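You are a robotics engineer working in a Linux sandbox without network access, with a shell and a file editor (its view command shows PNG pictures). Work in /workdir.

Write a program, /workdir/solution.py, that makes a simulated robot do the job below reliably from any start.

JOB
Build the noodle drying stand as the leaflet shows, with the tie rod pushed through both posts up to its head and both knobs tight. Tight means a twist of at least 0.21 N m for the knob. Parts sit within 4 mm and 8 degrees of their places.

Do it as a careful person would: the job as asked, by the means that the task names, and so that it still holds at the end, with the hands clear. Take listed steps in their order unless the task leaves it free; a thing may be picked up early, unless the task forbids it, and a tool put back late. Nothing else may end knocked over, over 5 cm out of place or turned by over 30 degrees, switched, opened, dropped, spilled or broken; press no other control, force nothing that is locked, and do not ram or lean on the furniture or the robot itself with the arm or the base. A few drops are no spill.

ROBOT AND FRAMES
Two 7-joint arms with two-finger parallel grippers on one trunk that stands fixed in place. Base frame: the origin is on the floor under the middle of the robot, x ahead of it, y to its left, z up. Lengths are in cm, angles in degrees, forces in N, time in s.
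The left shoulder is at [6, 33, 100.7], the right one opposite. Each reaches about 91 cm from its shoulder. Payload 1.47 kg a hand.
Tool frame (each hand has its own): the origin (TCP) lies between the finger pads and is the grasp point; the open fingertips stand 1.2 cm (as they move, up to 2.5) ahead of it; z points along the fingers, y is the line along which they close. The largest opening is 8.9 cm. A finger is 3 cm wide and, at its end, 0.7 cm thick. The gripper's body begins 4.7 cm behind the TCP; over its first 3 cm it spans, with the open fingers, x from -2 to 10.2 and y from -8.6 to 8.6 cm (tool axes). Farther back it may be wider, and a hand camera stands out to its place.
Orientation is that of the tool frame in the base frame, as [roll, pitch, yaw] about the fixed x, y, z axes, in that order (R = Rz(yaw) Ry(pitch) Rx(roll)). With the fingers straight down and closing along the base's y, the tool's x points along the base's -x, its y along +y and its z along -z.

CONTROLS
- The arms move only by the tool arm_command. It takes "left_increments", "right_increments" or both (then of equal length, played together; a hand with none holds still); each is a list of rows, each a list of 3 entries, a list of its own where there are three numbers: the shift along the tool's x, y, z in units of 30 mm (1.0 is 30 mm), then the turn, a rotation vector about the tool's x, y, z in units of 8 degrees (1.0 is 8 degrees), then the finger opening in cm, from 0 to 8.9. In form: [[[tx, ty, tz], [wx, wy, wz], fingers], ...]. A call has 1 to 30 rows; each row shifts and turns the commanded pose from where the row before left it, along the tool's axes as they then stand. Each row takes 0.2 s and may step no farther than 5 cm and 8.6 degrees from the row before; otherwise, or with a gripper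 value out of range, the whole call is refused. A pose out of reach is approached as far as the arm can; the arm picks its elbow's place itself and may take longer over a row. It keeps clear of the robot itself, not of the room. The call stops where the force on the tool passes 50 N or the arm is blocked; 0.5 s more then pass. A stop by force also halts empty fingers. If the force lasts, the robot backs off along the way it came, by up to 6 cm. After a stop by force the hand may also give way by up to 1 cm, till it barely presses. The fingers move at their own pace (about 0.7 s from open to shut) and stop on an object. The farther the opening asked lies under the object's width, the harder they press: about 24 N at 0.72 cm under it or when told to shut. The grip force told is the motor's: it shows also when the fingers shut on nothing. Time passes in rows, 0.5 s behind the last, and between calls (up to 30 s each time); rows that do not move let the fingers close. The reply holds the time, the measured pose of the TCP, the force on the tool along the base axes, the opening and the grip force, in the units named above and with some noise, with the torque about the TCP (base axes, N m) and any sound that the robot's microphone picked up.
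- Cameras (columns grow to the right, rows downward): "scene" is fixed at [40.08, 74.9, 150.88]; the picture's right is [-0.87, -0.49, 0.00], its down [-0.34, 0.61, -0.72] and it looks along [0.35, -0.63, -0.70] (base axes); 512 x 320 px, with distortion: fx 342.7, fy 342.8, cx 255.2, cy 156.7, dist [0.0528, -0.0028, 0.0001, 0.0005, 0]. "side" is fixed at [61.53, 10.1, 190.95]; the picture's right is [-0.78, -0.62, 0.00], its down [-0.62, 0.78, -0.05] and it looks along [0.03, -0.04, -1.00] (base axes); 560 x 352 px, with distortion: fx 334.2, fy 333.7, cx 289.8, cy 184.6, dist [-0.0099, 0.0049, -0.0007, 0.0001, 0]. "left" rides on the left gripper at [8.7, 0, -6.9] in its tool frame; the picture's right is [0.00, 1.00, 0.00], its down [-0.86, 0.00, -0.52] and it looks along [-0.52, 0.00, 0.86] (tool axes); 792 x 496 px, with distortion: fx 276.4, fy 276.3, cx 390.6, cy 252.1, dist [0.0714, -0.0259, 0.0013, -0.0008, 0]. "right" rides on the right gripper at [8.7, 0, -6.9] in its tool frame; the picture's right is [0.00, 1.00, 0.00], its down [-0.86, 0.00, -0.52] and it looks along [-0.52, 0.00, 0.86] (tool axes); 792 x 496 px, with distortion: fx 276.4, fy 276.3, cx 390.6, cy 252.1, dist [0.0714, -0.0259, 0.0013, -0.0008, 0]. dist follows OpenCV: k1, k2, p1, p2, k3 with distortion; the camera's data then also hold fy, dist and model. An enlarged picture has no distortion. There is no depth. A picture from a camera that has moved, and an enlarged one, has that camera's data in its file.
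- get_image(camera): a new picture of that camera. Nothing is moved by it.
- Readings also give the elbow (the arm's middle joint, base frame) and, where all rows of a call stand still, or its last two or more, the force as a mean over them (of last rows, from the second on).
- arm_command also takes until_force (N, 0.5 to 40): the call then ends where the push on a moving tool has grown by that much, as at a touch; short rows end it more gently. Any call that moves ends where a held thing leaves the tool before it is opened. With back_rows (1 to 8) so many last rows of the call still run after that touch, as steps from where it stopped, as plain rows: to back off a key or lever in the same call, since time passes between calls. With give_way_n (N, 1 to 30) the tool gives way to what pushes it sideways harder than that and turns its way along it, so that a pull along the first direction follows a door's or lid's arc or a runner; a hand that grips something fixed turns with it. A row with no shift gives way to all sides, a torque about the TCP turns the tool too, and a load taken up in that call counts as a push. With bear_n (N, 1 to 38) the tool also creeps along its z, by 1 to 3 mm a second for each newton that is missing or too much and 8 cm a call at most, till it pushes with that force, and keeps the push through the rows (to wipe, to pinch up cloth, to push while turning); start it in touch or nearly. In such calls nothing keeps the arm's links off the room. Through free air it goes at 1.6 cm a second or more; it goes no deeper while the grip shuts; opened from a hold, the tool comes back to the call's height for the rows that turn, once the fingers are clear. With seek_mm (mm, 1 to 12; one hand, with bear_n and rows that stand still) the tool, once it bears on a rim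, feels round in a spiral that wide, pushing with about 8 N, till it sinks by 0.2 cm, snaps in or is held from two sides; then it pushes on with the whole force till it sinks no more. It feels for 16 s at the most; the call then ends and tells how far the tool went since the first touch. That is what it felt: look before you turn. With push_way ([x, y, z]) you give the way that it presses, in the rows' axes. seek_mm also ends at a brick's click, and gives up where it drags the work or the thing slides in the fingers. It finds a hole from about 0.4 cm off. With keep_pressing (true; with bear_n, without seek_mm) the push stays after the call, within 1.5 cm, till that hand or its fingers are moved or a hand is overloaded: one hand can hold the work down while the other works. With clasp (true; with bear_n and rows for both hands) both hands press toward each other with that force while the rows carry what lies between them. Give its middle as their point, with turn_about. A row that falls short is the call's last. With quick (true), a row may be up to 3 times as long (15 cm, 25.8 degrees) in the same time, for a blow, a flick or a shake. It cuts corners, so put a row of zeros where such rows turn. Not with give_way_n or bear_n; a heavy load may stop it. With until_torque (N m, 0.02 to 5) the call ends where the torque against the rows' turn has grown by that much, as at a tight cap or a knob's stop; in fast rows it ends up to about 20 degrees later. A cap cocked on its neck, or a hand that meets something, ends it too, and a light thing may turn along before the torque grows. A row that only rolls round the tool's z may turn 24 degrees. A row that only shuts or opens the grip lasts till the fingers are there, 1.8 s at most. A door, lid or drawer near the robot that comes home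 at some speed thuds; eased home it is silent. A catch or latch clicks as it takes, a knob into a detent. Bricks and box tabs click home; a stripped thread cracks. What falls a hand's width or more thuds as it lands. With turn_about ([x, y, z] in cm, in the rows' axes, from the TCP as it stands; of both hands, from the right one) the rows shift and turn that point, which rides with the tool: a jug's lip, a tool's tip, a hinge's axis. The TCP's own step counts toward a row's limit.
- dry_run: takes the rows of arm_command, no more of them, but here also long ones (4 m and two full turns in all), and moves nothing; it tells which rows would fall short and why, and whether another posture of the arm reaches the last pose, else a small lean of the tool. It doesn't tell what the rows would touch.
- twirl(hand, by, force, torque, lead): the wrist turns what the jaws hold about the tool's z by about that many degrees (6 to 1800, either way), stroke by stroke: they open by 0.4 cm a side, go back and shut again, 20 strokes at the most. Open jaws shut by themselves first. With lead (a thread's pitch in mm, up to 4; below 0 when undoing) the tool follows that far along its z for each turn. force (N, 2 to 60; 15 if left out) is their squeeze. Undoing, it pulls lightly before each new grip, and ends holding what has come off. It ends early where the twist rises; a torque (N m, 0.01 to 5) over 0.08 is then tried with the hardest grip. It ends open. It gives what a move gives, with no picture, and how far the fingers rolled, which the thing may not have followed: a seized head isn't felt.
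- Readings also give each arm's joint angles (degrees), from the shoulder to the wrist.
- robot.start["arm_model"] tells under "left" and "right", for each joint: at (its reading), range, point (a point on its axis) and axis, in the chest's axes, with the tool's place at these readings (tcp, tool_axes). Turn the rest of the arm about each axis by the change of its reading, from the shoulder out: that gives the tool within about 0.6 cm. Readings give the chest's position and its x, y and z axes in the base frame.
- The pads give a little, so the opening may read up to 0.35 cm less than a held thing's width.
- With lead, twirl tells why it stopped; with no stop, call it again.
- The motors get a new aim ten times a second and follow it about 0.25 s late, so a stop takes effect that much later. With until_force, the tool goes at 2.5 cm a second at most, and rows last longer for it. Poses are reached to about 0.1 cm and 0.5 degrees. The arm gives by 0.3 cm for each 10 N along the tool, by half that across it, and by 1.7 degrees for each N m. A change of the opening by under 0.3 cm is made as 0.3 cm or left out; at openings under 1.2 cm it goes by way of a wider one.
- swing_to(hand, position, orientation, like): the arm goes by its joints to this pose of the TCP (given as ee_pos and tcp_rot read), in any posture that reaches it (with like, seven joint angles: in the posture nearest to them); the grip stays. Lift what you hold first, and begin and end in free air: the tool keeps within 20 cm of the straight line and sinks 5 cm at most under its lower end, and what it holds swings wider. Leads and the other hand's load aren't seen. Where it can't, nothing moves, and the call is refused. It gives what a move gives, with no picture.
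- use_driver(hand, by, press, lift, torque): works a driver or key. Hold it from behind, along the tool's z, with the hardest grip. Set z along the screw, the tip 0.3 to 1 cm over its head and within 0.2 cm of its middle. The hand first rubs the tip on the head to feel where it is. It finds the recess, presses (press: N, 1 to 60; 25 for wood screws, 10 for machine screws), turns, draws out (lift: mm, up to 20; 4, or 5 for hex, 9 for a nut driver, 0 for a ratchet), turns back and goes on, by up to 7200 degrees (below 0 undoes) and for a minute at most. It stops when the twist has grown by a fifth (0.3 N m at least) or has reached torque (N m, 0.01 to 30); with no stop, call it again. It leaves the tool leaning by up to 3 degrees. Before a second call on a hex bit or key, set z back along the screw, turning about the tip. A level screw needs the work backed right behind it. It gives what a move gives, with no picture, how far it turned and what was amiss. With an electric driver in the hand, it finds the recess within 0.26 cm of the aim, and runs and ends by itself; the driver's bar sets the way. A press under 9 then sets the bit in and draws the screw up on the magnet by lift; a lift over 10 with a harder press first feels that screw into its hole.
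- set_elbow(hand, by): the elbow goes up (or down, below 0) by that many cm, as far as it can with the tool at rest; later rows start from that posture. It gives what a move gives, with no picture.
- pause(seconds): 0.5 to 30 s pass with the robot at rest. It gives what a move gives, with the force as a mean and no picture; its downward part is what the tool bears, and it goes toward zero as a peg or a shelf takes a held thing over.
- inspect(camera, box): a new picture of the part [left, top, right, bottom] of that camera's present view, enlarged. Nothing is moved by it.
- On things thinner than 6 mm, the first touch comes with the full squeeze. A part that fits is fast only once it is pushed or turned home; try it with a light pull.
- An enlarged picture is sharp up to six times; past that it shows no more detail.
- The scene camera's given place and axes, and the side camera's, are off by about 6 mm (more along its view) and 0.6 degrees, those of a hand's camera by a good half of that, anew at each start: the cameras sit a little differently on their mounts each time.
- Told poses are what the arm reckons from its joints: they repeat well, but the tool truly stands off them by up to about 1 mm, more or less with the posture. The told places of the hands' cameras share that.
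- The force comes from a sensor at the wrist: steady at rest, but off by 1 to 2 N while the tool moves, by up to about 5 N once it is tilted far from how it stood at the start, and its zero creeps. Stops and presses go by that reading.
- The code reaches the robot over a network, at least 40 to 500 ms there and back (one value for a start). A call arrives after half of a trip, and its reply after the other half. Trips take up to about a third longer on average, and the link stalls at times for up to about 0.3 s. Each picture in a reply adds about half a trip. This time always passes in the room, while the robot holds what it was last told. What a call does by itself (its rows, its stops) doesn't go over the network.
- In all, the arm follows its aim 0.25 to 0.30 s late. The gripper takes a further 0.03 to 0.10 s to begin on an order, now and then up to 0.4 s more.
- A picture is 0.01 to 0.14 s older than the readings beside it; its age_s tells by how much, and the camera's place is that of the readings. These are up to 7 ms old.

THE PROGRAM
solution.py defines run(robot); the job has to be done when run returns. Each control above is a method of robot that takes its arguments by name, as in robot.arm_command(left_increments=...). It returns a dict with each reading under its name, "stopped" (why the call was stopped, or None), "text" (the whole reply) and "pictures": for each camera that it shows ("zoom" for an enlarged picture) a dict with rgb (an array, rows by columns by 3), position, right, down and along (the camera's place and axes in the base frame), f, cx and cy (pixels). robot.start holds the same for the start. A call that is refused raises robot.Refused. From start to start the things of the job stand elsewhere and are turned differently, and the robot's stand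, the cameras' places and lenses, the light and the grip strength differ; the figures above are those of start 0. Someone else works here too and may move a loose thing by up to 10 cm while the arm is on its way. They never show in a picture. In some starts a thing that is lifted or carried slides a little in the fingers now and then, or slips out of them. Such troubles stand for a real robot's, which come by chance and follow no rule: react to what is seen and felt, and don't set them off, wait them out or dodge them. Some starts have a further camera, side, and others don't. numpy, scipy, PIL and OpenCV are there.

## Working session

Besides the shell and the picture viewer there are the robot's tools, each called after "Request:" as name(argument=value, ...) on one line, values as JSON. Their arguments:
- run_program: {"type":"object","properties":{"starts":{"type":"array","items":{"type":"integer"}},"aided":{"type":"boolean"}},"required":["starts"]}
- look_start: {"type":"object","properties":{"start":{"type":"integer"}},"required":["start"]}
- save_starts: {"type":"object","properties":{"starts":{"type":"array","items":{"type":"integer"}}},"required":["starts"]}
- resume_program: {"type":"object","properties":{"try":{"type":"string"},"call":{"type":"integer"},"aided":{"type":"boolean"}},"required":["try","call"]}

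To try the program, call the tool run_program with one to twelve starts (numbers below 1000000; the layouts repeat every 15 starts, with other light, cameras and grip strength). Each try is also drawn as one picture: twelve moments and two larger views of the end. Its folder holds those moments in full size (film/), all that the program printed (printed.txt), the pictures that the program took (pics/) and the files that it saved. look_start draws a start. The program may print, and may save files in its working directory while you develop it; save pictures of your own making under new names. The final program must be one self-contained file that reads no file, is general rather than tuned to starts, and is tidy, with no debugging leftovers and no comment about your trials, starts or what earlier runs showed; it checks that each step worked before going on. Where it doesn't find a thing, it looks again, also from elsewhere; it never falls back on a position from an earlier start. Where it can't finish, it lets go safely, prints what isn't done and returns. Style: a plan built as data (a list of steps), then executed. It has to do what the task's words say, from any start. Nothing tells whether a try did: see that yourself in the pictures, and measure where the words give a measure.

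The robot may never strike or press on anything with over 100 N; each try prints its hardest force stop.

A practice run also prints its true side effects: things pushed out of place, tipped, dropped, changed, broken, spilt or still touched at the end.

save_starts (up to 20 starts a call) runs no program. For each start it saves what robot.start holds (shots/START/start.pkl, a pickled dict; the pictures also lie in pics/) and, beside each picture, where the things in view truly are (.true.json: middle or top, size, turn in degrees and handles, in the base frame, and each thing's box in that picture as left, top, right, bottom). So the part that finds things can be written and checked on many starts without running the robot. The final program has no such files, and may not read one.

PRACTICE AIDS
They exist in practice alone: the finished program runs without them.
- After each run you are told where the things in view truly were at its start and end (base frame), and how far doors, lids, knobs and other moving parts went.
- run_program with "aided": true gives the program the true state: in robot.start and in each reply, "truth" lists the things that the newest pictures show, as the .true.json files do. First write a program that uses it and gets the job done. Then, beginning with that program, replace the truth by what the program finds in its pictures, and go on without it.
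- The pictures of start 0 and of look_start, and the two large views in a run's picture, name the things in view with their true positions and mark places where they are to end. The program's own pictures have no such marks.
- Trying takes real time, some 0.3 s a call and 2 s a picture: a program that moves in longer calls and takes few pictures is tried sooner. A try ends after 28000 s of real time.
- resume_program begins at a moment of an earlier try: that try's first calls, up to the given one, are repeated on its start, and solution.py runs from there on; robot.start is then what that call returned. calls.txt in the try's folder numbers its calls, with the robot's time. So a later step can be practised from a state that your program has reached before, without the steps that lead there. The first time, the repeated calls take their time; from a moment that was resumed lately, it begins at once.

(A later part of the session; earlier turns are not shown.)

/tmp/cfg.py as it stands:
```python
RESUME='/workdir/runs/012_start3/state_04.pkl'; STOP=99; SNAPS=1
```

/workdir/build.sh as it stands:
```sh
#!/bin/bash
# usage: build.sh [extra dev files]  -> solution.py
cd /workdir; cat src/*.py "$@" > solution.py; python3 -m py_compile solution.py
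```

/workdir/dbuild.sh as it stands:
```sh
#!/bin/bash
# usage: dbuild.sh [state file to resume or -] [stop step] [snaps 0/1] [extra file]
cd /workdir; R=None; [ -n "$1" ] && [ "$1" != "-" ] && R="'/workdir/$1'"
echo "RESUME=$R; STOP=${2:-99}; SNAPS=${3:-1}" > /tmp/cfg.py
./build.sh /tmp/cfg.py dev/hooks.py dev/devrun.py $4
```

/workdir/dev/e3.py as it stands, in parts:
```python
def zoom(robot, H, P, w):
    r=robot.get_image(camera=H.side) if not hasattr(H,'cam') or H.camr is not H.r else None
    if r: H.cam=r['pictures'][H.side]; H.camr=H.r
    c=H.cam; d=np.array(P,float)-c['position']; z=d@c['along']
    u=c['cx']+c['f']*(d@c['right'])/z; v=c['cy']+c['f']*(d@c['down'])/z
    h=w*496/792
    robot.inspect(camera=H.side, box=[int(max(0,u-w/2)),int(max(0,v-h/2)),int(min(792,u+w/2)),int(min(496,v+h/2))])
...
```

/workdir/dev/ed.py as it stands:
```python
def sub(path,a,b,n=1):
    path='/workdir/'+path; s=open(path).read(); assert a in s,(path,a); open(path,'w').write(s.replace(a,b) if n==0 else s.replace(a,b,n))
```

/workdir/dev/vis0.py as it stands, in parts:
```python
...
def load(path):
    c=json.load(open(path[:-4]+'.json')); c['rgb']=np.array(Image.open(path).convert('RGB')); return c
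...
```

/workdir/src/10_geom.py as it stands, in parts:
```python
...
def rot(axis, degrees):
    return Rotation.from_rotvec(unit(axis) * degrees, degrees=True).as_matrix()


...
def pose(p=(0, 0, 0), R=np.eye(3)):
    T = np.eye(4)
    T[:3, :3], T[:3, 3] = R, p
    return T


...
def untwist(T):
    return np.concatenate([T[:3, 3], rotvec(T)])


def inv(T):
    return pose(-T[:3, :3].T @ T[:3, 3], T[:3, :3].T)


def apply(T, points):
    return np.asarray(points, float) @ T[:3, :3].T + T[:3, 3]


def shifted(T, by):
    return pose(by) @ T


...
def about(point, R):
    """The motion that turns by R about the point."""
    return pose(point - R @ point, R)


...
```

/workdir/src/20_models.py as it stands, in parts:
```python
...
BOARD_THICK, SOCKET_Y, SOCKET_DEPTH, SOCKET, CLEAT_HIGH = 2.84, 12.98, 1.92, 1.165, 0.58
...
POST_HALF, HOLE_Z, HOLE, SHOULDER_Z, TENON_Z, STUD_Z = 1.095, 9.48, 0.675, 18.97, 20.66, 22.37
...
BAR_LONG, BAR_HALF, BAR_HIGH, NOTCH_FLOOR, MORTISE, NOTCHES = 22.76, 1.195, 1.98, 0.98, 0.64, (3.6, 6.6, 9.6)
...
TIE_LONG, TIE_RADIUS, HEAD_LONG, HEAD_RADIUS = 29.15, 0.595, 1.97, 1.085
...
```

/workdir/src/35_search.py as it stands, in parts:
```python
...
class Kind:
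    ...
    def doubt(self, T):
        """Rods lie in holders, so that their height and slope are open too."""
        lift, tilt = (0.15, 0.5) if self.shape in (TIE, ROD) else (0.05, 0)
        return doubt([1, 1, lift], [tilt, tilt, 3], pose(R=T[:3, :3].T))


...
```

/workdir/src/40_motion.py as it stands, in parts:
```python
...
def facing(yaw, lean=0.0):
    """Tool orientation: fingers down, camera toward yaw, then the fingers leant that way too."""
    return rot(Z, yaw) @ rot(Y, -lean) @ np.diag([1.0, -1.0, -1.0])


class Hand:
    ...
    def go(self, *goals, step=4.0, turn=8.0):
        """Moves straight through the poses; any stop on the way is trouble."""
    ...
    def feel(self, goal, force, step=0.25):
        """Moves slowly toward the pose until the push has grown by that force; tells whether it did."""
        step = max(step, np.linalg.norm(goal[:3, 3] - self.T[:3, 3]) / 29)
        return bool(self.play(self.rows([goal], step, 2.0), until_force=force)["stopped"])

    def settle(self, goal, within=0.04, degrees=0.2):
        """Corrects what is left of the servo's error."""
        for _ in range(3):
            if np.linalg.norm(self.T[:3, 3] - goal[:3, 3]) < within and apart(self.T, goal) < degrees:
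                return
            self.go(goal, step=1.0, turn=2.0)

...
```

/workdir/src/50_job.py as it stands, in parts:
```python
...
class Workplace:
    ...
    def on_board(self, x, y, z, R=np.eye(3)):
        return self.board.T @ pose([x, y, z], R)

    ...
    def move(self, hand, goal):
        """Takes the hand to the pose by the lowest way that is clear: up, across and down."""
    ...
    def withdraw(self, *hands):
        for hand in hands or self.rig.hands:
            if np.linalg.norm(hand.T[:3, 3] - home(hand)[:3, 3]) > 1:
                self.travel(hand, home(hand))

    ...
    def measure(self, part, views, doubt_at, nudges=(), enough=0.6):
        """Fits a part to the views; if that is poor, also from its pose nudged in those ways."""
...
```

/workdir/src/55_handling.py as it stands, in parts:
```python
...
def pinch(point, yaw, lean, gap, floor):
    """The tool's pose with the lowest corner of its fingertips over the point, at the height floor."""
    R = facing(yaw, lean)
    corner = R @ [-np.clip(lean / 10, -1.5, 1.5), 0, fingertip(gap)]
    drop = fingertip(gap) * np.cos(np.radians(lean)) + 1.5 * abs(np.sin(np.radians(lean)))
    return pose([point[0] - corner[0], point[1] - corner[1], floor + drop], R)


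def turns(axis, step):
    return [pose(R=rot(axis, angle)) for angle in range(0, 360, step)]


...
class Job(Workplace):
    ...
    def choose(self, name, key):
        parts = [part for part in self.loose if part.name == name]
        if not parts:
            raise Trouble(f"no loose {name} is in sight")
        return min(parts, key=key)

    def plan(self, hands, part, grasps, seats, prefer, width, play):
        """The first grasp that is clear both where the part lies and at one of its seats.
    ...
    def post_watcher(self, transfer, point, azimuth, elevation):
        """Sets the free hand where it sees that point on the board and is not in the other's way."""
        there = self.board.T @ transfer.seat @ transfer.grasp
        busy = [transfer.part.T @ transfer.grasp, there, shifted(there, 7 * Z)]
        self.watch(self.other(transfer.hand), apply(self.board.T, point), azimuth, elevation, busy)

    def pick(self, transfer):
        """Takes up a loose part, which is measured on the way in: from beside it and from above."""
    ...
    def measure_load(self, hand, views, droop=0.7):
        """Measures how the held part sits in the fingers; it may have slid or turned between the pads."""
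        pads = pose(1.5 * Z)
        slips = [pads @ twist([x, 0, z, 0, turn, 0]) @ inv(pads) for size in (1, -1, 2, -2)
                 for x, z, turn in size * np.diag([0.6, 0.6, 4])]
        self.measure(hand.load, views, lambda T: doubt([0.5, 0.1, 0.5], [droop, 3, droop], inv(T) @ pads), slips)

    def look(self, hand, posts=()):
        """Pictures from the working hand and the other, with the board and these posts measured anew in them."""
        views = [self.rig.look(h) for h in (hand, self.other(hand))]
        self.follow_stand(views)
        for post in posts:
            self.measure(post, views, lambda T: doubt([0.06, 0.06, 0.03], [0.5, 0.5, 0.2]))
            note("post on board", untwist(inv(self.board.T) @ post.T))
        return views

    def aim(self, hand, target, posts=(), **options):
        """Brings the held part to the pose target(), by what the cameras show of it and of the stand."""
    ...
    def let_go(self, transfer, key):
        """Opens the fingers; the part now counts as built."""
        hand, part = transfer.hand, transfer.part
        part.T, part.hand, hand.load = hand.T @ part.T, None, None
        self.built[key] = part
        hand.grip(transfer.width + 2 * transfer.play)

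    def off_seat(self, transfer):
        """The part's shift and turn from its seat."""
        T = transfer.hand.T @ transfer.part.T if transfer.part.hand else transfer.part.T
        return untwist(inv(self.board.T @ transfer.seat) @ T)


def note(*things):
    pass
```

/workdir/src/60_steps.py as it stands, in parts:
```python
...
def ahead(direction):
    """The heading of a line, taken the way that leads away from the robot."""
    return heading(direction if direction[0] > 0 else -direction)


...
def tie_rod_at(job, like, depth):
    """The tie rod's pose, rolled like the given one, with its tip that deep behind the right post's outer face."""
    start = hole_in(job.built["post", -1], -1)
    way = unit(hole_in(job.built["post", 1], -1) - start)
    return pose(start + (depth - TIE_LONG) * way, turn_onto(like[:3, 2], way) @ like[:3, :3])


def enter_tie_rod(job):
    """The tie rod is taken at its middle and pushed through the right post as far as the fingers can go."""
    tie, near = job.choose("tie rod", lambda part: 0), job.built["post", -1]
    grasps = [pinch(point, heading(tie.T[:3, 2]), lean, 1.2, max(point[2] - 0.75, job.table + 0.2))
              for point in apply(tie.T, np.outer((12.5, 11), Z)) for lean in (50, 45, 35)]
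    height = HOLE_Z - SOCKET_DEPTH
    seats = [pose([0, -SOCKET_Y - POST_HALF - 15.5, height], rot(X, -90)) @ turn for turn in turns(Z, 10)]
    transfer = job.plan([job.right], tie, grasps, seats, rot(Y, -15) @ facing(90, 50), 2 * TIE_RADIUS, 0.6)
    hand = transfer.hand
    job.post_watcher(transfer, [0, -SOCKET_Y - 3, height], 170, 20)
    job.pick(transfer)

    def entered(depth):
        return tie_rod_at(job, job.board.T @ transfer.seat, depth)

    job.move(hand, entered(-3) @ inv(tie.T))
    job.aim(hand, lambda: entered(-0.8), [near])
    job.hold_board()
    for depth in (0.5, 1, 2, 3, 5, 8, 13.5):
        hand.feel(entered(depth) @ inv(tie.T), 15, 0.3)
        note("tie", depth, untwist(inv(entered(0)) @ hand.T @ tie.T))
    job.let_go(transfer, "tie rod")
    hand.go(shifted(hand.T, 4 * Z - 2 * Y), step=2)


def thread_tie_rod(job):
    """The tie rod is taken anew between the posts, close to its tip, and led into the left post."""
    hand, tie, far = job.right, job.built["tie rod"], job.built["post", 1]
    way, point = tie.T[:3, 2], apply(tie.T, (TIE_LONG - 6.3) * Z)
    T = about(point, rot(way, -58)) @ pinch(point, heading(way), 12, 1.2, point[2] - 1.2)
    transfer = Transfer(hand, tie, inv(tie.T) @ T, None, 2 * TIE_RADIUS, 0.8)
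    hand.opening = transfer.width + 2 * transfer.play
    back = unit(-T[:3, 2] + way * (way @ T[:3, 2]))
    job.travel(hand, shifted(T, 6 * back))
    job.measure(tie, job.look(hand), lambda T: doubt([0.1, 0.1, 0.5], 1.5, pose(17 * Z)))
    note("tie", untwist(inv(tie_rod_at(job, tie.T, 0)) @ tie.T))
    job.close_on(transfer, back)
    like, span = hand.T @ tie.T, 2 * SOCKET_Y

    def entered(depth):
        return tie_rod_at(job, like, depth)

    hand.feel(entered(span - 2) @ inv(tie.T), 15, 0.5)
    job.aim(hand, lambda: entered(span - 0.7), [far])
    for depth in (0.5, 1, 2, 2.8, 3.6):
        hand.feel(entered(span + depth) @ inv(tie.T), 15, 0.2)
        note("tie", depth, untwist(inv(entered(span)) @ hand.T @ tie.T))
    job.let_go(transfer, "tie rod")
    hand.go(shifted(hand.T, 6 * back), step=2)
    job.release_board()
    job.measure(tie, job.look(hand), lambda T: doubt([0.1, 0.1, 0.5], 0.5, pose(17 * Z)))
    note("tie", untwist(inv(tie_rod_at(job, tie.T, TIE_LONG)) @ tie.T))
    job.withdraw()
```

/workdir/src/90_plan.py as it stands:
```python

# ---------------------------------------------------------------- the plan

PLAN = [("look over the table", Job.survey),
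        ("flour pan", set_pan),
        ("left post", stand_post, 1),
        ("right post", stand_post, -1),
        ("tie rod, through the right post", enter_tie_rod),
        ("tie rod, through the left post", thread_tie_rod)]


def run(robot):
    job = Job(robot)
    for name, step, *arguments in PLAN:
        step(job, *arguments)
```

View /workdir/runs/013_start3/film.png

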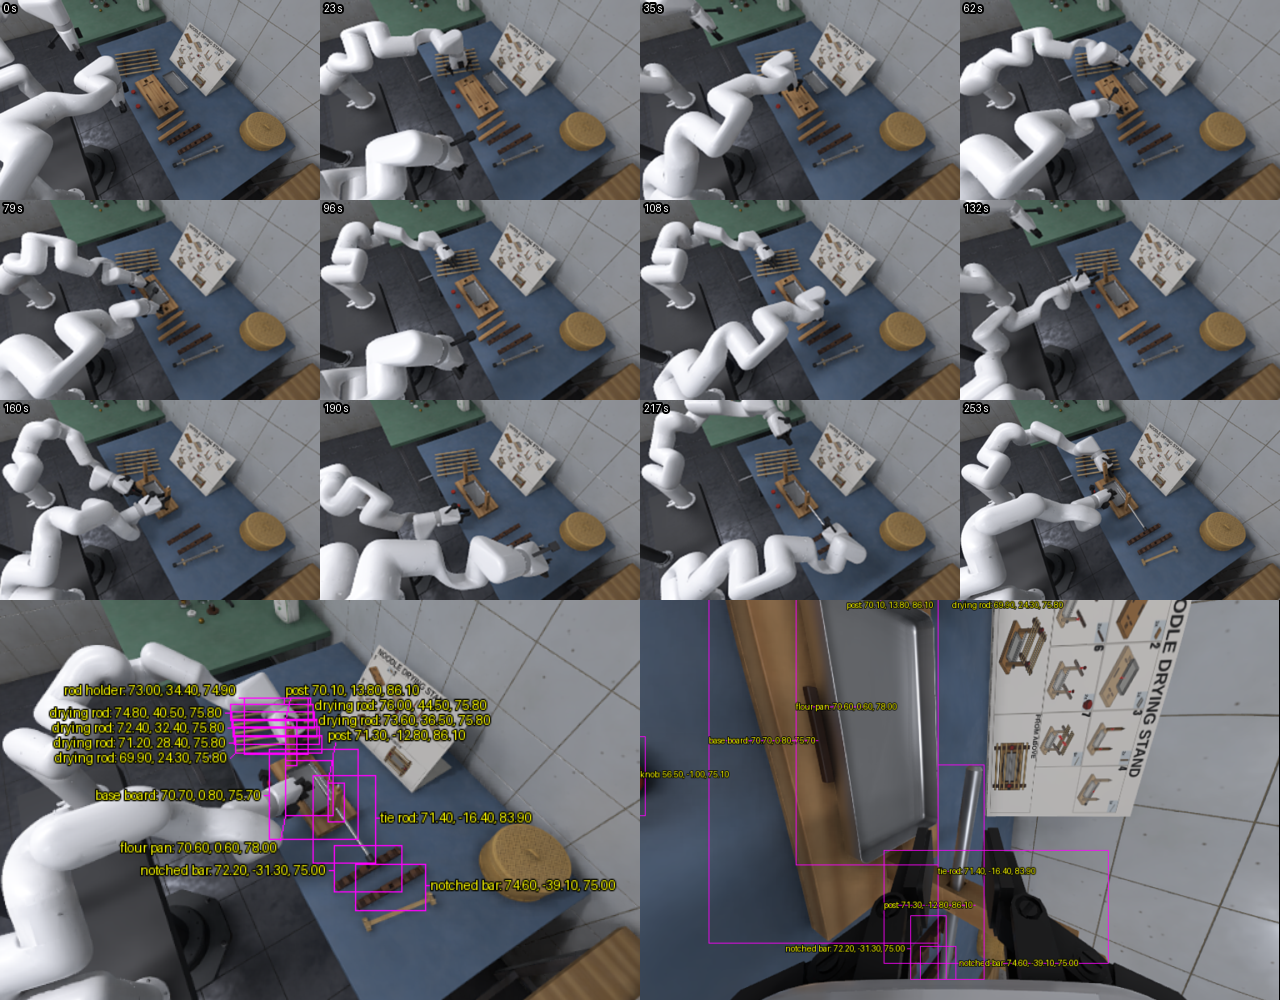

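```bash
cd /workdir && ls runs/*/pics/*zoom*.json | head; f=$(ls runs/*/pics/*zoom*.json | head -1); cat $f; echo; d=$(dirname $f); ls $d | head -20; cat dev/e3.py; cat runs/003_start0/calls.txt | head -30
```

```text
runs/002_start0/pics/001_zoom.json
runs/002_start0/pics/002_zoom.json
runs/002_start0/pics/003_zoom.json
runs/003_start0/pics/004_zoom.json
runs/003_start0/pics/008_zoom.json
runs/003_start0/pics/009_zoom.json
runs/003_start0/pics/012_zoom.json
runs/003_start0/pics/013_zoom.json
runs/004_start0/pics/006_zoom.json
runs/004_start0/pics/007_zoom.json
{"position": [40.08, 74.9, 150.88], "right": [-0.8734, -0.4869, 0.0], "down": [-0.3396, 0.6091, -0.7167], "along": [0.349, -0.626, -0.6974], "f": 649.7, "cx": 425.1, "cy": 256.9, "age_s": 0.049}
000_left.json
000_left.png
000_right.json
000_right.png
000_scene.json
000_scene.png
000_side.json
000_side.png
001_zoom.json
001_zoom.png
002_zoom.json
002_zoom.png
003_zoom.json
003_zoom.png
def zoom(robot, H, P, w):
    r=robot.get_image(camera=H.side) if not hasattr(H,'cam') or H.camr is not H.r else None
    if r: H.cam=r['pictures'][H.side]; H.camr=H.r
    c=H.cam; d=np.array(P,float)-c['position']; z=d@c['along']
    u=c['cx']+c['f']*(d@c['right'])/z; v=c['cy']+c['f']*(d@c['down'])/z
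    h=w*496/792
    robot.inspect(camera=H.side, box=[int(max(0,u-w/2)),int(max(0,v-h/2)),int(min(792,u+w/2)),int(min(496,v+h/2))])
def run(robot):
    R=Hand(robot,'right'); L=Hand(robot,'left')
    L.move([45,45,108])
    # camera straight down
    V=rot('y',31.2)@DOWN
    T=rot('y',-0)@DOWN
    R.move([66,-10,90], DOWN)
    zoom(robot,R,[71.6,-10.5,77],140)
    R.move([74,-10,85], rot('y',-15)@DOWN)
    zoom(robot,R,[71.6,-10.5,77],180)
    R.move([74,-29,84], DOWN)
    zoom(robot,R,[74.7,-34.6,76],140)
    zoom(robot,R,[71,-24.3,75],160)
    zoom(robot,R,[80,-24.3,75],140)
    R.move([72,-40,82], DOWN)
    zoom(robot,R,[71,-34.6,75],300)
    R.move([62,-29,82], DOWN)
    zoom(robot,R,[58,-22,75],200)
    R.move([58,-1.3,90], DOWN)
    R.move([56.8,-1.3,80], DOWN)
    zoom(robot,R,[56.8,-1.3,75],140)
    for g in (6,3,0):
        R.cmd([[[0,0,0],[0,0,0],g]])
        robot.get_image(camera='right')
    R.move([50,-1.3,90], DOWN,8.9)
    R.move([50,-1.3,82], rot('y',-40)@DOWN)
    zoom(robot,R,[56.8,-1.3,75],140)
1 1.8 s arm_command
2 4.6 s arm_command
3 4.8 s get_image
4 5.0 s inspect
5 7.6 s arm_command
6 7.8 s get_image
7 8.1 s inspect
8 8.3 s inspect
9 10.6 s arm_command
10 10.8 s get_image
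11 11.0 s inspect
12 11.2 s inspect
13 12.9 s arm_command
14 13.1 s get_image
15 17.1 s arm_command
16 17.2 s get_image
17 19.6 s arm_command
18 19.7 s get_image
19 22.1 s arm_command
20 22.2 s get_image
```

```bash
cd /workdir && ls runs/004_start0/pics | head -40; cat runs/004_start0/pics/005_right.json; echo; cat runs/004_start0/pics/006_zoom.json; echo; cat runs/004_start0/pics/007_zoom.json; python3 -c "
from PIL import Image
import glob
for f in sorted(glob.glob('runs/004_start0/pics/*zoom.png')): print(f,Image.open(f).size)"; cat dev/kin.py; python3 - <<'E'
import pickle,numpy as np
s=pickle.load(open('/workdir/shots/0/start.pkl','rb'))
m=s['arm_model']['right']; j=np.array(m['point']); print(j, m['tcp'])
print(np.linalg.norm(j[3]-j[0])+np.linalg.norm(j[4]-j[3]))
E
```

```text
000_left.json
000_left.png
000_right.json
000_right.png
000_scene.json
000_scene.png
000_side.json
000_side.png
005_right.json
005_right.png
006_zoom.json
006_zoom.png
007_zoom.json
007_zoom.png
008_zoom.json
008_zoom.png
009_zoom.json
009_zoom.png
010_zoom.json
010_zoom.png
011_zoom.json
011_zoom.png
{"position": [69.1, 4.87, 100.96], "right": [0.0042, 1.0, 0.0002], "down": [0.1554, -0.0009, 0.9879], "along": [0.9879, -0.004, -0.1555], "f": 276.4, "cx": 390.6, "cy": 252.1, "fy": 276.3, "dist": [0.0714, -0.0259, 0.0013, -0.0008, 0], "model": "radial", "age_s": 0.024}
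{"position": [69.1, 4.87, 100.96], "right": [0.0042, 1.0, 0.0002], "down": [0.1555, -0.0008, 0.9879], "along": [0.9878, -0.0041, -0.1555], "f": 1560.5, "cx": 731.5, "cy": 898.7, "age_s": 0.034}
{"position": [69.1, 4.88, 100.96], "right": [0.0042, 1.0, 0.0002], "down": [0.1555, -0.0008, 0.9878], "along": [0.9878, -0.004, -0.1556], "f": 1560.5, "cx": 10.9, "cy": 898.7, "age_s": 0.031}runs/004_start0/pics/006_zoom.png (792, 498)
runs/004_start0/pics/007_zoom.png (792, 498)
runs/004_start0/pics/008_zoom.png (792, 498)
runs/004_start0/pics/009_zoom.png (792, 498)
runs/004_start0/pics/010_zoom.png (792, 498)
runs/004_start0/pics/011_zoom.png (792, 498)
import numpy as np, pickle
from scipy.spatial.transform import Rotation as Rot
from scipy.optimize import least_squares
d=pickle.load(open('/workdir/shots/0/start.pkl','rb'))
M=d['arm_model']; CH=np.array(d['chest position'])
def fk(side,q,pts=False):
    m=M[side]; R=np.eye(3); t=np.zeros(3); P=[]
    for i in range(7):
        a=np.array(m['axis'][i]); a=a/np.linalg.norm(a); p=np.array(m['point'][i])
        P.append(R@p+t+CH)
        Ri=Rot.from_rotvec(a*np.radians(q[i]-m['at'][i])).as_matrix()
        t=t+R@(p-Ri@p); R=R@Ri
    out=R@np.array(m['tcp'])+t+CH, R@np.array(m['tool_axes']).T
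    return (out+(P,)) if pts else out
if __name__=='__main__':
    print(fk('right',[32.7,61.4,-4,20.9,-7.6,79.1,-148.4]))
    for q4 in (0,10,20,23,26,30,40,50,60):
        p,R,P=fk('right',[0,0,0,q4,0,0,0],True); print(q4,np.linalg.norm(P[4]-P[0]), R.T@(p-P[4]))
    import json,glob
    for s in range(15):
        for f in glob.glob(f'/workdir/shots/{s}/pics/*side.true.json'):
            for t in json.load(open(f))['things']:
                if t['name']=='base board':
                    c=np.array(t['centre'][:2]); a=np.radians(t['yaw']); u=np.array([np.cos(a),np.sin(a)])
                    print(s,np.linalg.norm(c+13*u-[6,-33]).round(1),np.linalg.norm(c-13*u-[6,33]).round(1))
[[  6.   -33.     0.  ]
 [  6.   -33.     0.  ]
 [  1.2  -37.16  28.6 ]
 [  5.2  -33.96  29.74]
 [ 32.54 -12.07  32.28]
 [ 32.54 -12.07  32.28]
 [ 38.46  -7.31  22.57]] [38.45, -7.31, 7.59]
64.88175629044095
```

```bash
cd /workdir && python3 - <<'E'
import sys; sys.path.insert(0,'dev')
from ed import sub
sub('src/55_handling.py','''        for post in posts:
            self.measure(post, views, lambda T: doubt([0.06, 0.06, 0.03], [0.5, 0.5, 0.2]))
''','''        for post in posts:
            end = np.sign(apply(inv(self.board.T), post.T[:3, 3])[1])
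            post.T = self.on_board(0, end * SOCKET_Y, -SOCKET_DEPTH)
            leans = [about(post.T[:3, 3], rot(axis, lean)) for axis in (X, Y) for lean in (-2.5, 2.5)]
            self.measure(post, views, lambda T: doubt([0.04, 0.04, 0.03], [1.5, 1.5, 0.5]), leans)
''')
sub('src/60_steps.py','np.outer((12.5, 11), Z)','np.outer((8.5, 9.5), Z)')
sub('src/60_steps.py','-POST_HALF - 15.5' if False else 'POST_HALF - 15.5','POST_HALF - 20')
sub('src/60_steps.py','for depth in (0.5, 1, 2, 3, 5, 8, 13.5):','for depth in (1, 3, 10, 18):')
sub('src/60_steps.py','''    job.measure(tie, job.look(hand), lambda T: doubt([0.1, 0.1, 0.5], 1.5, pose(17 * Z)))
''','''    pivot = job.on_board(0, -SOCKET_Y, HOLE_Z - SOCKET_DEPTH)[:3, 3]
    droops = [pose(-slide * way) @ about(pivot, rot(X, droop)) for slide in (0, 1) for droop in (-6, -3, 3, 6)]
    job.measure(tie, job.look(hand), lambda T: doubt([0.1, 0.1, 0.7], 3, pose(apply(inv(T), pivot))), droops)
''')
sub('src/60_steps.py','''    for depth in (0.5, 1, 2, 2.8, 3.6):
        hand.feel(entered(span + depth) @ inv(tie.T), 15, 0.2)
        note("tie", depth, untwist(inv(entered(span)) @ hand.T @ tie.T))
''','''    for depth in (0.5, 1.5, 2.8, 3.4, 3.8, 4.2):
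        stopped = hand.feel(entered(span + depth) @ inv(tie.T), 12, 0.2)
        note("tie", depth, untwist(inv(entered(span)) @ hand.T @ tie.T))
        if stopped:
            break
    job.measure_load(hand, job.look(hand))
    note("tie", untwist(inv(entered(TIE_LONG)) @ hand.T @ tie.T))
    hand.go(entered(TIE_LONG) @ inv(tie.T), step=0.3)
''')
sub('src/60_steps.py','''    note("tie", untwist(inv(tie_rod_at(job, tie.T, TIE_LONG)) @ tie.T))
    job.withdraw()
''','''    note("tie", untwist(inv(tie_rod_at(job, tie.T, TIE_LONG)) @ tie.T))
    job.withdraw()


def fit_bar(job, end):
    """A notched bar is taken at its middle and lowered over the post's stud onto its tenon."""
    bar, post = job.choose("bar", lambda part: -part.T[1, 3]), job.built["post", end]
    grasps = [pinch(bar.T[:3, 3] - 0.4 * X, ahead(bar.T[:3, 0]), lean, 2.4, bar.T[2, 3] + 0.3) for lean in (45, 50, 35)]
    seats = [pose([0, end * SOCKET_Y, SHOULDER_Z - SOCKET_DEPTH]) @ turn for turn in turns(Z, 180)]
    transfer = job.plan([job.right, job.left], bar, grasps, seats, facing(0, 45), 2 * BAR_HALF, 0.55)
    hand = transfer.hand
    job.post_watcher(transfer, transfer.seat[:3, 3], -hand.sign * 100, 10)
    job.pick(transfer)

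    def above(height):
        return pose(apply(post.T, (SHOULDER_Z + height) * Z), (job.board.T @ transfer.seat)[:3, :3])

    job.move(hand, above(6) @ inv(bar.T))
    job.aim(hand, lambda: above(4), [post])
    job.aim(hand, lambda: above(2.1), [post])
    hand.feel(above(-0.4) @ inv(bar.T), 5, 0.15)
    note("bar seated", job.off_seat(transfer))
    job.let_go(transfer, ("bar", end))
    hand.go(shifted(hand.T, 4 * Z), step=2)
    job.measure(bar, job.look(hand, [post]), lambda T: doubt(0.3, 2))
    note("bar lies", job.off_seat(transfer))
    job.withdraw()
''')
sub('src/90_plan.py','thread_tie_rod)]','thread_tie_rod),\n        ("left bar", fit_bar, 1),\n        ("right bar", fit_bar, -1)]')
E
./dbuild.sh runs/012_start3/state_04.pkl 99 1
```

```text
(no output)
```

Request:
resume_program(try="012_start3", call=107, aided=true)

```text
start 3: the program ran to its end; ended at 277 s after 57 calls; force stops 0; side effects: dr base is still touched; dr tie is still touched; picture: runs/014_start3/film.png
truly, at the start (base frame, cm): base board middle [70.7, 0.8, 75.7], turned -88.0 degrees; post middle [70.9, -19.6, 75.1], turned -83.0 degrees; notched bar middle [72.2, -31.3, 75.0], turned -89.0 degrees; post middle [68.3, -26.2, 75.1], turned -85.0 degrees; notched bar middle [74.6, -39.1, 75.0], turned -91.0 degrees; tie rod middle [72.2, -45.6, 75.8], turned -99.0 degrees; drying rod middle [76.0, 44.5, 75.8], turned -107.0 degrees; drying rod middle [74.8, 40.5, 75.8], turned -107.0 degrees; drying rod middle [73.6, 36.5, 75.8], turned -107.0 degrees; drying rod middle [72.4, 32.4, 75.8], turned -107.0 degrees; drying rod middle [71.2, 28.4, 75.8], turned -107.0 degrees; drying rod middle [69.9, 24.3, 75.8], turned -107.0 degrees; flour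 pan middle [88.0, 3.7, 75.1], turned -87.0 degrees; knob middle [58.6, 10.7, 75.1], turned -98.0 degrees; knob middle [56.5, -1.0, 75.1], turned -82.0 degrees
truly, at the end (base frame, cm): base board middle [70.6, 0.8, 75.7], turned -88.0 degrees; post middle [70.0, 13.7, 86.1], turned -87.0 degrees; notched bar middle [72.2, -31.3, 75.0], turned -89.0 degrees; post middle [71.2, -11.7, 86.1], turned -88.0 degrees; notched bar middle [74.6, -39.1, 75.0], turned -91.0 degrees; tie rod middle [70.6, 0.6, 84.4], turned 3.0 degrees; drying rod middle [76.0, 44.5, 75.8], turned -107.0 degrees; drying rod middle [74.8, 40.5, 75.8], turned -107.0 degrees; drying rod middle [73.6, 36.5, 75.8], turned -107.0 degrees; drying rod middle [72.4, 32.4, 75.8], turned -107.0 degrees; drying rod middle [71.2, 28.4, 75.8], turned -107.0 degrees; drying rod middle [69.9, 24.3, 75.8], turned -107.0 degrees; flour pan middle [70.6, 0.7, 78.0], turned -88.0 degrees; knob middle [58.6, 10.7, 75.1], turned -98.0 degrees; knob middle [56.5, -1.0, 75.1], turned -82.0 degrees; rod holder middle [73.0, 34.4, 74.9], turned -107.0 degrees
step 4 tie rod, through the right post from call 107
step 5 tie rod, through the left post from call 137
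Traceback (most recent call last):
  File "solution.py", line 1218, in run
    try: step(job,*arguments)
         ~~~~^^^^^^^^^^^^^^^^
  File "solution.py", line 1093, in thread_tie_rod
    hand.go(entered(TIE_LONG) @ inv(tie.T), step=0.3)
    ~~~~~~~^^^^^^^^^^^^^^^^^^^^^^^^^^^^^^^^^^^^^^^^^^
  File "solution.py", line 589, in go
    raise Trouble(f"the {self.side} hand could not get to {goals[-1][:3, 3].round(1)}")
<run_path>.Trouble: the right hand could not get to [68.8  9.4 85.3]
```

```bash
cd /workdir && cut -c1-250 runs/014_start3/log.txt; ls runs/014_start3
```

```text
===== 4 tie rod, through the right post from call 107
  #108 186s swing l [ 57.09 -12.67 108.18] f [-3.2  2.6  2.6] tq [-0.01  0.25 -0.3 ] gap 1.48 q [ 85  39 -33  87  96 -37 -59]   
  #109 188s arm_c l [ 57.05 -12.55  85.27] f [-3.5  1.9  3.2] tq [ 0.02  0.31 -0.19] gap 1.48 q [ 83  64 -30  96  71 -42 -11] 6  
  #110 191s swing r [ 65.1  -52.47 108.12] f [ 0.  -0.4 -0.5] tq [ 0.01 -0.03  0.05] gap 3.32 q [-15   0  -2 120  32  12 -37]   
  #111 193s arm_c r [ 65.14 -52.42  86.09] f [ 0.5  0.  -0.2] tq [-0.01  0.03  0.  ] gap 2.4 q [ -12   24   -3  111  134    8 -138] 6  
* measure tie rod 0.94 173 [ 0.01 -0.19 -0.01 -0.34  0.11 -0.  ] | est-true [ 0.07 -0.01  0.12] tie rod yaw -99.0 tilt 90
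  #113 195s arm_c r [ 66.23 -44.95  81.83] f [ 0.1 -0.1 -0.4] tq [ 0.   -0.02  0.01] gap 2.4 q [   9   30  -18  111  155   11 -148] 3  
* measure tie rod 0.91 368 [ 0.19  0.09  0.1   0.14 -0.23  0.  ] | est-true [ 0.18  0.03 -0.02] tie rod yaw -99.0 tilt 90
  #115 197s arm_c r [ 66.36 -44.49  80.27] f [ 0.1 -0.5 -0.2] tq [ 0.03 -0.01  0.05] gap 2.4 q [  13   33  -22  112  155   14 -145] 1  
  #116 199s arm_c r [ 66.4  -44.67  77.76] f [ 0.1 -0.8 -0.5] tq [ 0.06 -0.02  0.08] gap 2.4 q [  14   36  -23  111  157   17 -145] 5 {'until_force': 5} 
  #117 200s arm_c r [ 66.38 -44.7   77.76] f [ 0.1 -0.5 -0.3] tq [ 0.03 -0.01  0.04] gap 1.21 q [  14   36  -23  111  157   17 -145] 1  
  #118 201s arm_c r [ 66.43 -44.7   81.78] f [ 0.  -0.2 -1.7] tq [0.01 0.   0.03] gap 1.21 q [  13   31  -22  112  152   12 -142] 3  
  #119 205s arm_c r [ 71.95 -37.96  86.37] f [ 0.2  0.1 -1.3] tq [-0.05  0.05  0.02] gap 1.21 q [ -14   56  -11   60   57   88 -134] 13  
  #120 206s arm_c r [ 71.85 -35.77  86.44] f [ 0.3 -0.2 -1. ] tq [-0.05  0.05  0.04] gap 1.21 q [ -12   54  -10   63   57   86 -134] 1  
* board 0.83 400 [ 0.05  0.04  0.02 -0.   -0.   -0.1 ]
* measure post 0.88 212 [-0.02 -0.04 -0.02  0.04  0.02 -0.03] | est-true [-0.    0.13  0.06] post yaw -88.0 tilt 0
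* post on board [ -0.02 -13.02  -1.94   0.04   0.02  -0.03]
* measure tie rod 0.87 293 [-0.1  -0.12 -0.09 -0.13 -0.03 -0.05] | est-true [0.05 0.11 0.11] tie rod yaw 3.0 tilt 90
* aim error [-0.09 -0.15 -0.19 -0.36 -0.1   0.13]
  #123 208s arm_c r [ 71.85 -35.49  86.37] f [ 0.2  0.  -0.8] tq [-0.08  0.04  0.03] gap 1.21 q [ -12   53  -10   65   58   84 -135] 1  
  #124 209s arm_c r [ 71.76 -35.64  86.21] f [ 0.4 -0.2 -0.9] tq [-0.07  0.06  0.05] gap 1.21 q [ -12   54  -10   65   57   84 -134] 1  
  #125 210s arm_c r [ 71.72 -35.55  86.33] f [ 0.1 -0.2 -0.5] tq [-0.1   0.04  0.01] gap 1.21 q [ -12   54  -10   64   57   85 -134] 1  
  #126 211s arm_c l [ 57.04 -12.54  85.27] f [-3.6  2.6  2.8] tq [-0.01  0.26 -0.28] gap 0.0 q [ 83  64 -30  96  71 -42 -12] 1  
  #127 214s arm_c l [ 57.09 -12.5  107.95] f [-3.6  2.5  2.9] tq [ 0.    0.27 -0.26] gap 0.0 q [ 85  39 -32  88  96 -37 -60] 6  
  #128 218s swing l [ 74.68  15.43 108.12] f [-1.9 -0.4  0.2] tq [ 0.08 -0.19  0.23] gap 0.0 q [-33  50  63  66   2  60 -67]   
  #129 221s arm_c l [74.63 15.47 81.58] f [-2.  -1.   0.1] tq [ 0.11 -0.21  0.24] gap 0.0 q [-33  67  55  82   0  36 -83] 12  
  #130 224s arm_c l [74.71 15.48 79.59] f [-1.9 -0.3  1. ] tq [ 0.11 -0.16  0.22] gap 0.0 q [-33  70  55  82   0  34 -84] 10 {'until_force': 3} ["stopped in row 10 (left hand): the force on the tool changed by as much as was asked; the commanded pose
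  #131 225s arm_c l [74.74 15.47 79.58] f [-10.7   3.8  18.8] tq [0.04 0.02 0.15] gap 0.0 q [-33  70  55  81   0  34 -85] 3 {'bear_n': 20, 'keep_pressing': True, 'push_way': [-0.7671651518152995, -1.6653345369377348e-16, 0.641449631569158]} 
  #132 227s arm_c r [ 71.67 -33.88  86.27] f [ 0.3 -2.2 -0.3] tq [-0.06  0.07  0.04] gap 1.21 q [ -11   52   -9   67   58   83 -134] 6 {'until_force': 15} 
* tie 1 [ 0.07  0.    0.91 -0.13 -0.22 -0.11]
  #133 229s arm_c r [ 71.61 -31.89  86.33] f [ 0.  -4.2 -0.7] tq [-0.08  0.04  0.07] gap 1.21 q [  -9   50   -9   70   58   80 -134] 7 {'until_force': 15} 
* tie 3 [-0.08 -0.01  2.88 -0.03  0.46  0.09]
  #134 232s arm_c r [ 71.6  -31.27  86.65] f [-0.7 -2.2 -1.1] tq [-0.14  0.04  0.1 ] gap 1.21 q [  -8   48   -9   72   57   78 -133] 24 {'until_force': 15} ["stopped in row 9 (right hand): the force on the tool changed by as much as was asked; the co
* tie 10 [-0.56 -0.    3.46  0.52  1.68  0.02]
  #135 239s arm_c r [ 71.15 -17.03  86.39] f [ 0.6 -4.3 -0.5] tq [-0.11  0.06  0.04] gap 1.21 q [   3   44   -5   81   62   66 -130] 30 {'until_force': 15} 
* tie 18 [-0.09 -0.09 17.76  0.46  0.   -0.07]
  #136 242s arm_c r [ 71.14 -16.95  86.38] f [-0.3  0.9  0.9] tq [-0.13  0.01 -0.01] gap 2.4 q [   3   44   -5   81   62   66 -130] 1  
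  #137 243s arm_c r [ 71.16 -18.71  90.21] f [ 0.6 -0.2  0.1] tq [-0.01  0.09  0.07] gap 2.4 q [   2   41   -6   80   60   70 -127] 3  
===== 5 tie rod, through the left post from call 137
  #138 245s arm_c r [ 71.16 -18.69 108.1 ] f [0.5 0.3 0.3] tq [-0.05  0.07  0.06] gap 2.81 q [   0   34   -5   65   54   84 -109] 5  
  #139 248s swing r [ 64.59  -1.3  108.11] f [ 0.3 -0.3 -0.4] tq [ 0.03 -0.02  0.05] gap 2.81 q [ 82  15 -60 115 -31  -1 -36]   
  #140 250s arm_c r [64.7  -1.41 88.55] f [ 0.2 -0.3 -0.3] tq [0.02 0.   0.05] gap 2.81 q [ 76  48 -58 121 -19 -30 -26] 5  
* board 0.87 359 [-0.01 -0.07 -0.02  0.   -0.    0.12]
* measure tie rod 0.82 127 [ 1.77  0.09 -0.86 -0.23 -7.32 -0.22] | est-true [ 0.05  0.1  -0.01] tie rod yaw 0.0 tilt 97
* tie [ 1.68  0.01 16.9   0.24 -7.32 -0.  ]
  #143 252s arm_c r [67.14 -2.42 87.86] f [ 0.2 -0.8  0. ] tq [0.04 0.03 0.1 ] gap 2.81 q [ 65  49 -51 117 -22 -38 -23] 1  
  #144 254s arm_c r [69.37 -2.57 86.5 ] f [ 0.1 -0.5 -0.5] tq [ 0.05 -0.03  0.06] gap 2.81 q [ 60  52 -48 111 -23 -38 -22] 6 {'until_force': 5} 
  #145 255s arm_c r [69.38 -2.61 86.5 ] f [-0.2 -0.2 -0.5] tq [0.14 0.01 0.06] gap 1.21 q [ 61  53 -49 111 -22 -38 -22] 1  
  #146 257s arm_c r [69.67 -1.35 85.64] f [ 0.1 -2.9 -0.4] tq [-0.05  0.02  0.03] gap 1.21 q [ 65  55 -50 109 -19 -31 -24] 15 {'until_force': 15} ["stopped in row 8 (right hand): the force on the tool changed by as much as was asked; the commanded po
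  #147 258s arm_c r [69.35  5.63 85.14] f [ 1.  -6.7 -0.2] tq [-0.03  0.04  0.04] gap 1.21 q [ 68  58 -49 101 -16 -22 -24] 2  
* board 0.94 274 [-0.06  0.08  0.02  0.   -0.   -0.13]
* measure post 0.94 218 [ 0.06  0.06  0.    0.07 -0.06  0.66] | est-true [-0.01  0.07  0.08] post yaw -88.0 tilt 0
* post on board [ 0.06 13.04 -1.92  0.07 -0.06  0.66]
* measure tie rod 0.72 77 [-0.33  0.19  0.05  0.59  0.73 -0.  ] | est-true [-0.06 -0.12  0.08] tie rod yaw 2.0 tilt 89
* aim error [-0.21  0.01 -0.47  0.58  0.85  0.28]
  #150 260s arm_c r [68.98  6.36 85.34] f [ 0.3 -4.6 -0.4] tq [-0.05  0.   -0.04] gap 1.21 q [ 69  58 -49 101 -15 -23 -24] 1  
* board 0.90 277 [ 0.04 -0.08 -0.01  0.   -0.   -0.04]
* measure post 0.94 219 [ 0.04  0.04 -0.   -0.01 -0.02  0.3 ] | est-true [0.03 0.   0.07] post yaw -88.0 tilt 0
* post on board [ 0.04 13.02 -1.92 -0.01 -0.02  0.3 ]
* measure tie rod 0.83 91 [ 0.06 -0.03 -0.09  0.27  0.13 -0.  ] | est-true [0.05 0.16 0.01] tie rod yaw 2.0 tilt 90
* aim error [-0.11 -0.03  0.28  0.05  0.22 -0.21]
  #153 262s arm_c r [68.88  6.28 85.34] f [ 0.5 -2.8 -0.1] tq [-0.11  0.    0.03] gap 1.21 q [ 69  58 -49 101 -16 -24 -24] 1  
  #154 264s arm_c r [68.93  6.23 85.29] f [ 0.1 -1.3  0.4] tq [-0.22 -0.05  0.03] gap 1.21 q [ 69  58 -49 101 -16 -23 -24] 1  
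  #155 264s arm_c r [68.88  6.05 85.31] f [ 0.1 -0.1  0.7] tq [-0.22  0.    0.  ] gap 1.21 q [ 68  58 -49 102 -16 -24 -24] 1  
  #156 266s arm_c r [69.1   6.83 85.3 ] f [ 0.1 -4.8  0.1] tq [-0.19  0.   -0.06] gap 1.21 q [ 69  59 -49 100 -15 -22 -24] 7 {'until_force': 12} 
* tie 0.50 [-0.01  0.05  0.04  0.56  0.13 -0.07]
  #157 269s arm_c r [68.88  8.21 85.27] f [ 0.4 -4.6  0. ] tq [-0.24 -0.03 -0.01] gap 1.21 q [ 70  59 -49  98 -15 -20 -24] 8 {'until_force': 12} 
* tie 1.50 [0.04 0.1  1.43 0.25 0.02 0.14]
  #158 271s arm_c r [68.78  9.61 85.3 ] f [ 0.7 -4.7 -0.3] tq [-0.16  0.01  0.01] gap 1.21 q [ 70  60 -49  96 -14 -19 -23] 7 {'until_force': 12} 
* tie 2.80 [-0.01  0.06  2.84  0.08  0.03 -0.17]
  #159 272s arm_c r [68.68 10.2  85.28] f [ 0.7 -4.1 -0.4] tq [-0.11  0.    0.  ] gap 1.21 q [ 70  60 -48  95 -14 -18 -24] 3 {'until_force': 12} 
* tie 3.40 [-0.    0.04  3.44 -0.18  0.06  0.22]
  #160 273s arm_c r [68.8  10.47 85.36] f [-0.1 -5.2 -0.3] tq [-0.11  0.02 -0.12] gap 1.21 q [ 70  60 -48  95 -14 -17 -23] 2 {'until_force': 12} 
* tie 3.80 [-0.03 -0.01  3.7   0.05 -0.02  0.14]
  #161 275s arm_c r [68.82 10.58 85.34] f [ -2.2 -10.6   1.3] tq [-0.09 -0.04  0.09] gap 1.21 q [ 70  61 -48  94 -13 -17 -23] 3 {'until_force': 12} 
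* tie 4.20 [-0.04  0.06  3.8   0.28  0.06 -0.17]
* board 0.90 268 [-0.03 -0.    0.02  0.   -0.    0.02]
* measure tie rod 0.80 74 [ 0.   -0.03  0.58 -0.14 -0.05  0.  ] | est-true [-0.08  0.66  0.09] tie rod yaw 2.0 tilt 90
* tie [-0.02  0.01  1.2   0.16  0.02 -0.17]
  #164 277s arm_c r [68.63 10.39 85.32] f [ 0.3 -0.8  0.2] tq [-0.2  -0.01  0.03] gap 1.21 q [ 70  60 -48  95 -14 -18 -23] 5  
Traceback (most recent call last):
  File "solution.py", line 1218, in run
    try: step(job,*arguments)
         ~~~~^^^^^^^^^^^^^^^^
  File "solution.py", line 1093, in thread_tie_rod
    hand.go(entered(TIE_LONG) @ inv(tie.T), step=0.3)
    ~~~~~~~^^^^^^^^^^^^^^^^^^^^^^^^^^^^^^^^^^^^^^^^^^
  File "solution.py", line 589, in go
    raise Trouble(f"the {self.side} hand could not get to {goals[-1][:3, 3].round(1)}")
<run_path>.Trouble: the right hand could not get to [68.8  9.4 85.3]

calls.txt
dbg_112_tierod.jpg
dbg_112_tierod.pkl
dbg_114_tierod.jpg
dbg_114_tierod.pkl
dbg_122_post.jpg
dbg_122_post.pkl
dbg_122_tierod.jpg
dbg_122_tierod.pkl
dbg_142_tierod.jpg
dbg_142_tierod.pkl
dbg_149_post.jpg
dbg_149_post.pkl
dbg_149_tierod.jpg
dbg_149_tierod.pkl
dbg_152_post.jpg
dbg_152_post.pkl
dbg_152_tierod.jpg
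dbg_152_tierod.pkl
dbg_163_tierod.jpg
dbg_163_tierod.pkl
film
film.png
log.txt
pics
printed.txt
solution.py
state_05.pkl
```

```bash
cd /workdir && python3 -c "
from PIL import Image
a=Image.open('runs/014_start3/dbg_152_tierod.jpg').resize((792,992)); b=Image.open('runs/014_start3/dbg_163_tierod.jpg').resize((792,992))
c=Image.new('RGB',(1584,992)); c.paste(a,(0,0)); c.paste(b,(792,0)); c.save('pics/a.png')"; tail -30 runs/014_start3/calls.txt | head -8
```

```text
135 238.7 s arm_command
136 241.8 s arm_command
137 243.1 s arm_command
138 245.0 s arm_command
139 247.9 s swing_to
140 249.8 s arm_command
141 250.0 s get_image
142 250.3 s get_image
```

View /workdir/pics/a.png

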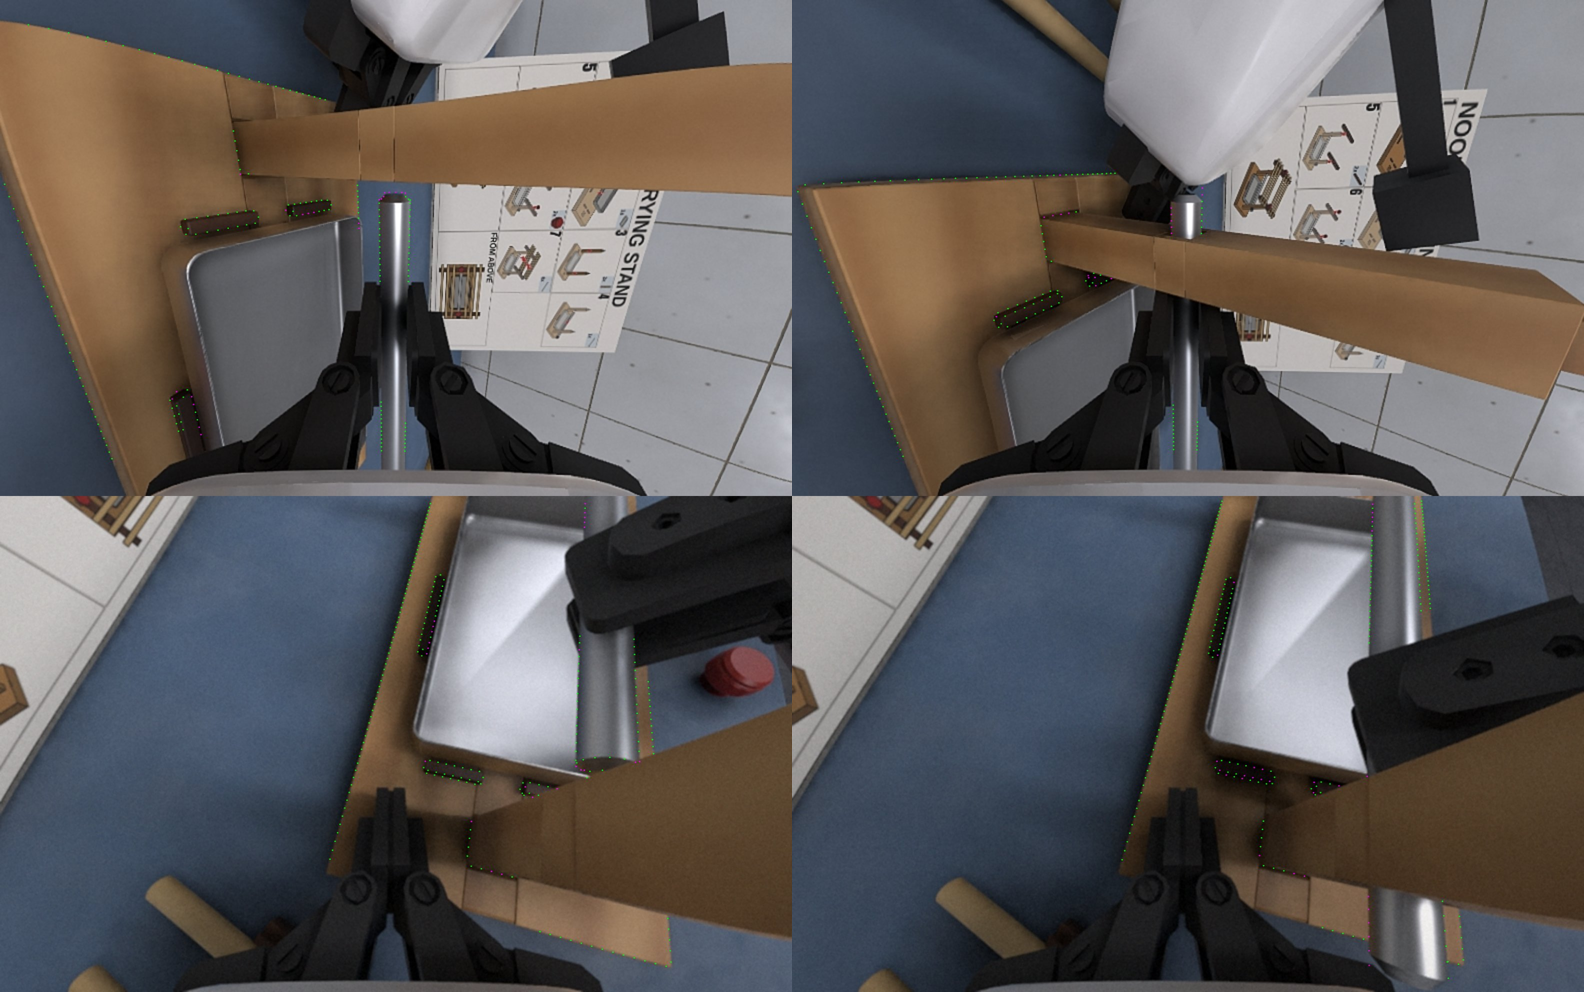

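```bash
cd /workdir && python3 - <<'E'
import sys; sys.path.insert(0,'dev')
from ed import sub
sub('src/60_steps.py','''    for depth in (0.5, 1.5, 2.8, 3.4, 3.8, 4.2):
        stopped = hand.feel(entered(span + depth) @ inv(tie.T), 12, 0.2)
        note("tie", depth, untwist(inv(entered(span)) @ hand.T @ tie.T))
        if stopped:
            break
    job.measure_load(hand, job.look(hand))
    note("tie", untwist(inv(entered(TIE_LONG)) @ hand.T @ tie.T))
    hand.go(entered(TIE_LONG) @ inv(tie.T), step=0.3)
''','''    for depth in (1, 2.8, 5.2):
        stopped = hand.feel(entered(span + depth) @ inv(tie.T), 7, 0.15)
        note("tie", depth, untwist(inv(entered(span)) @ hand.T @ tie.T))
    hand.settle(entered(TIE_LONG) @ inv(tie.T))
''')
sub('src/60_steps.py','for depth in (1, 3, 10, 18):','for depth in (1, 3, 4, 5, 6, 10, 18):')
sub('dev/hooks.py','e[:150]','e[:400]')
E
./dbuild.sh runs/012_start3/state_04.pkl 99 1
```

```text
(no output)
```

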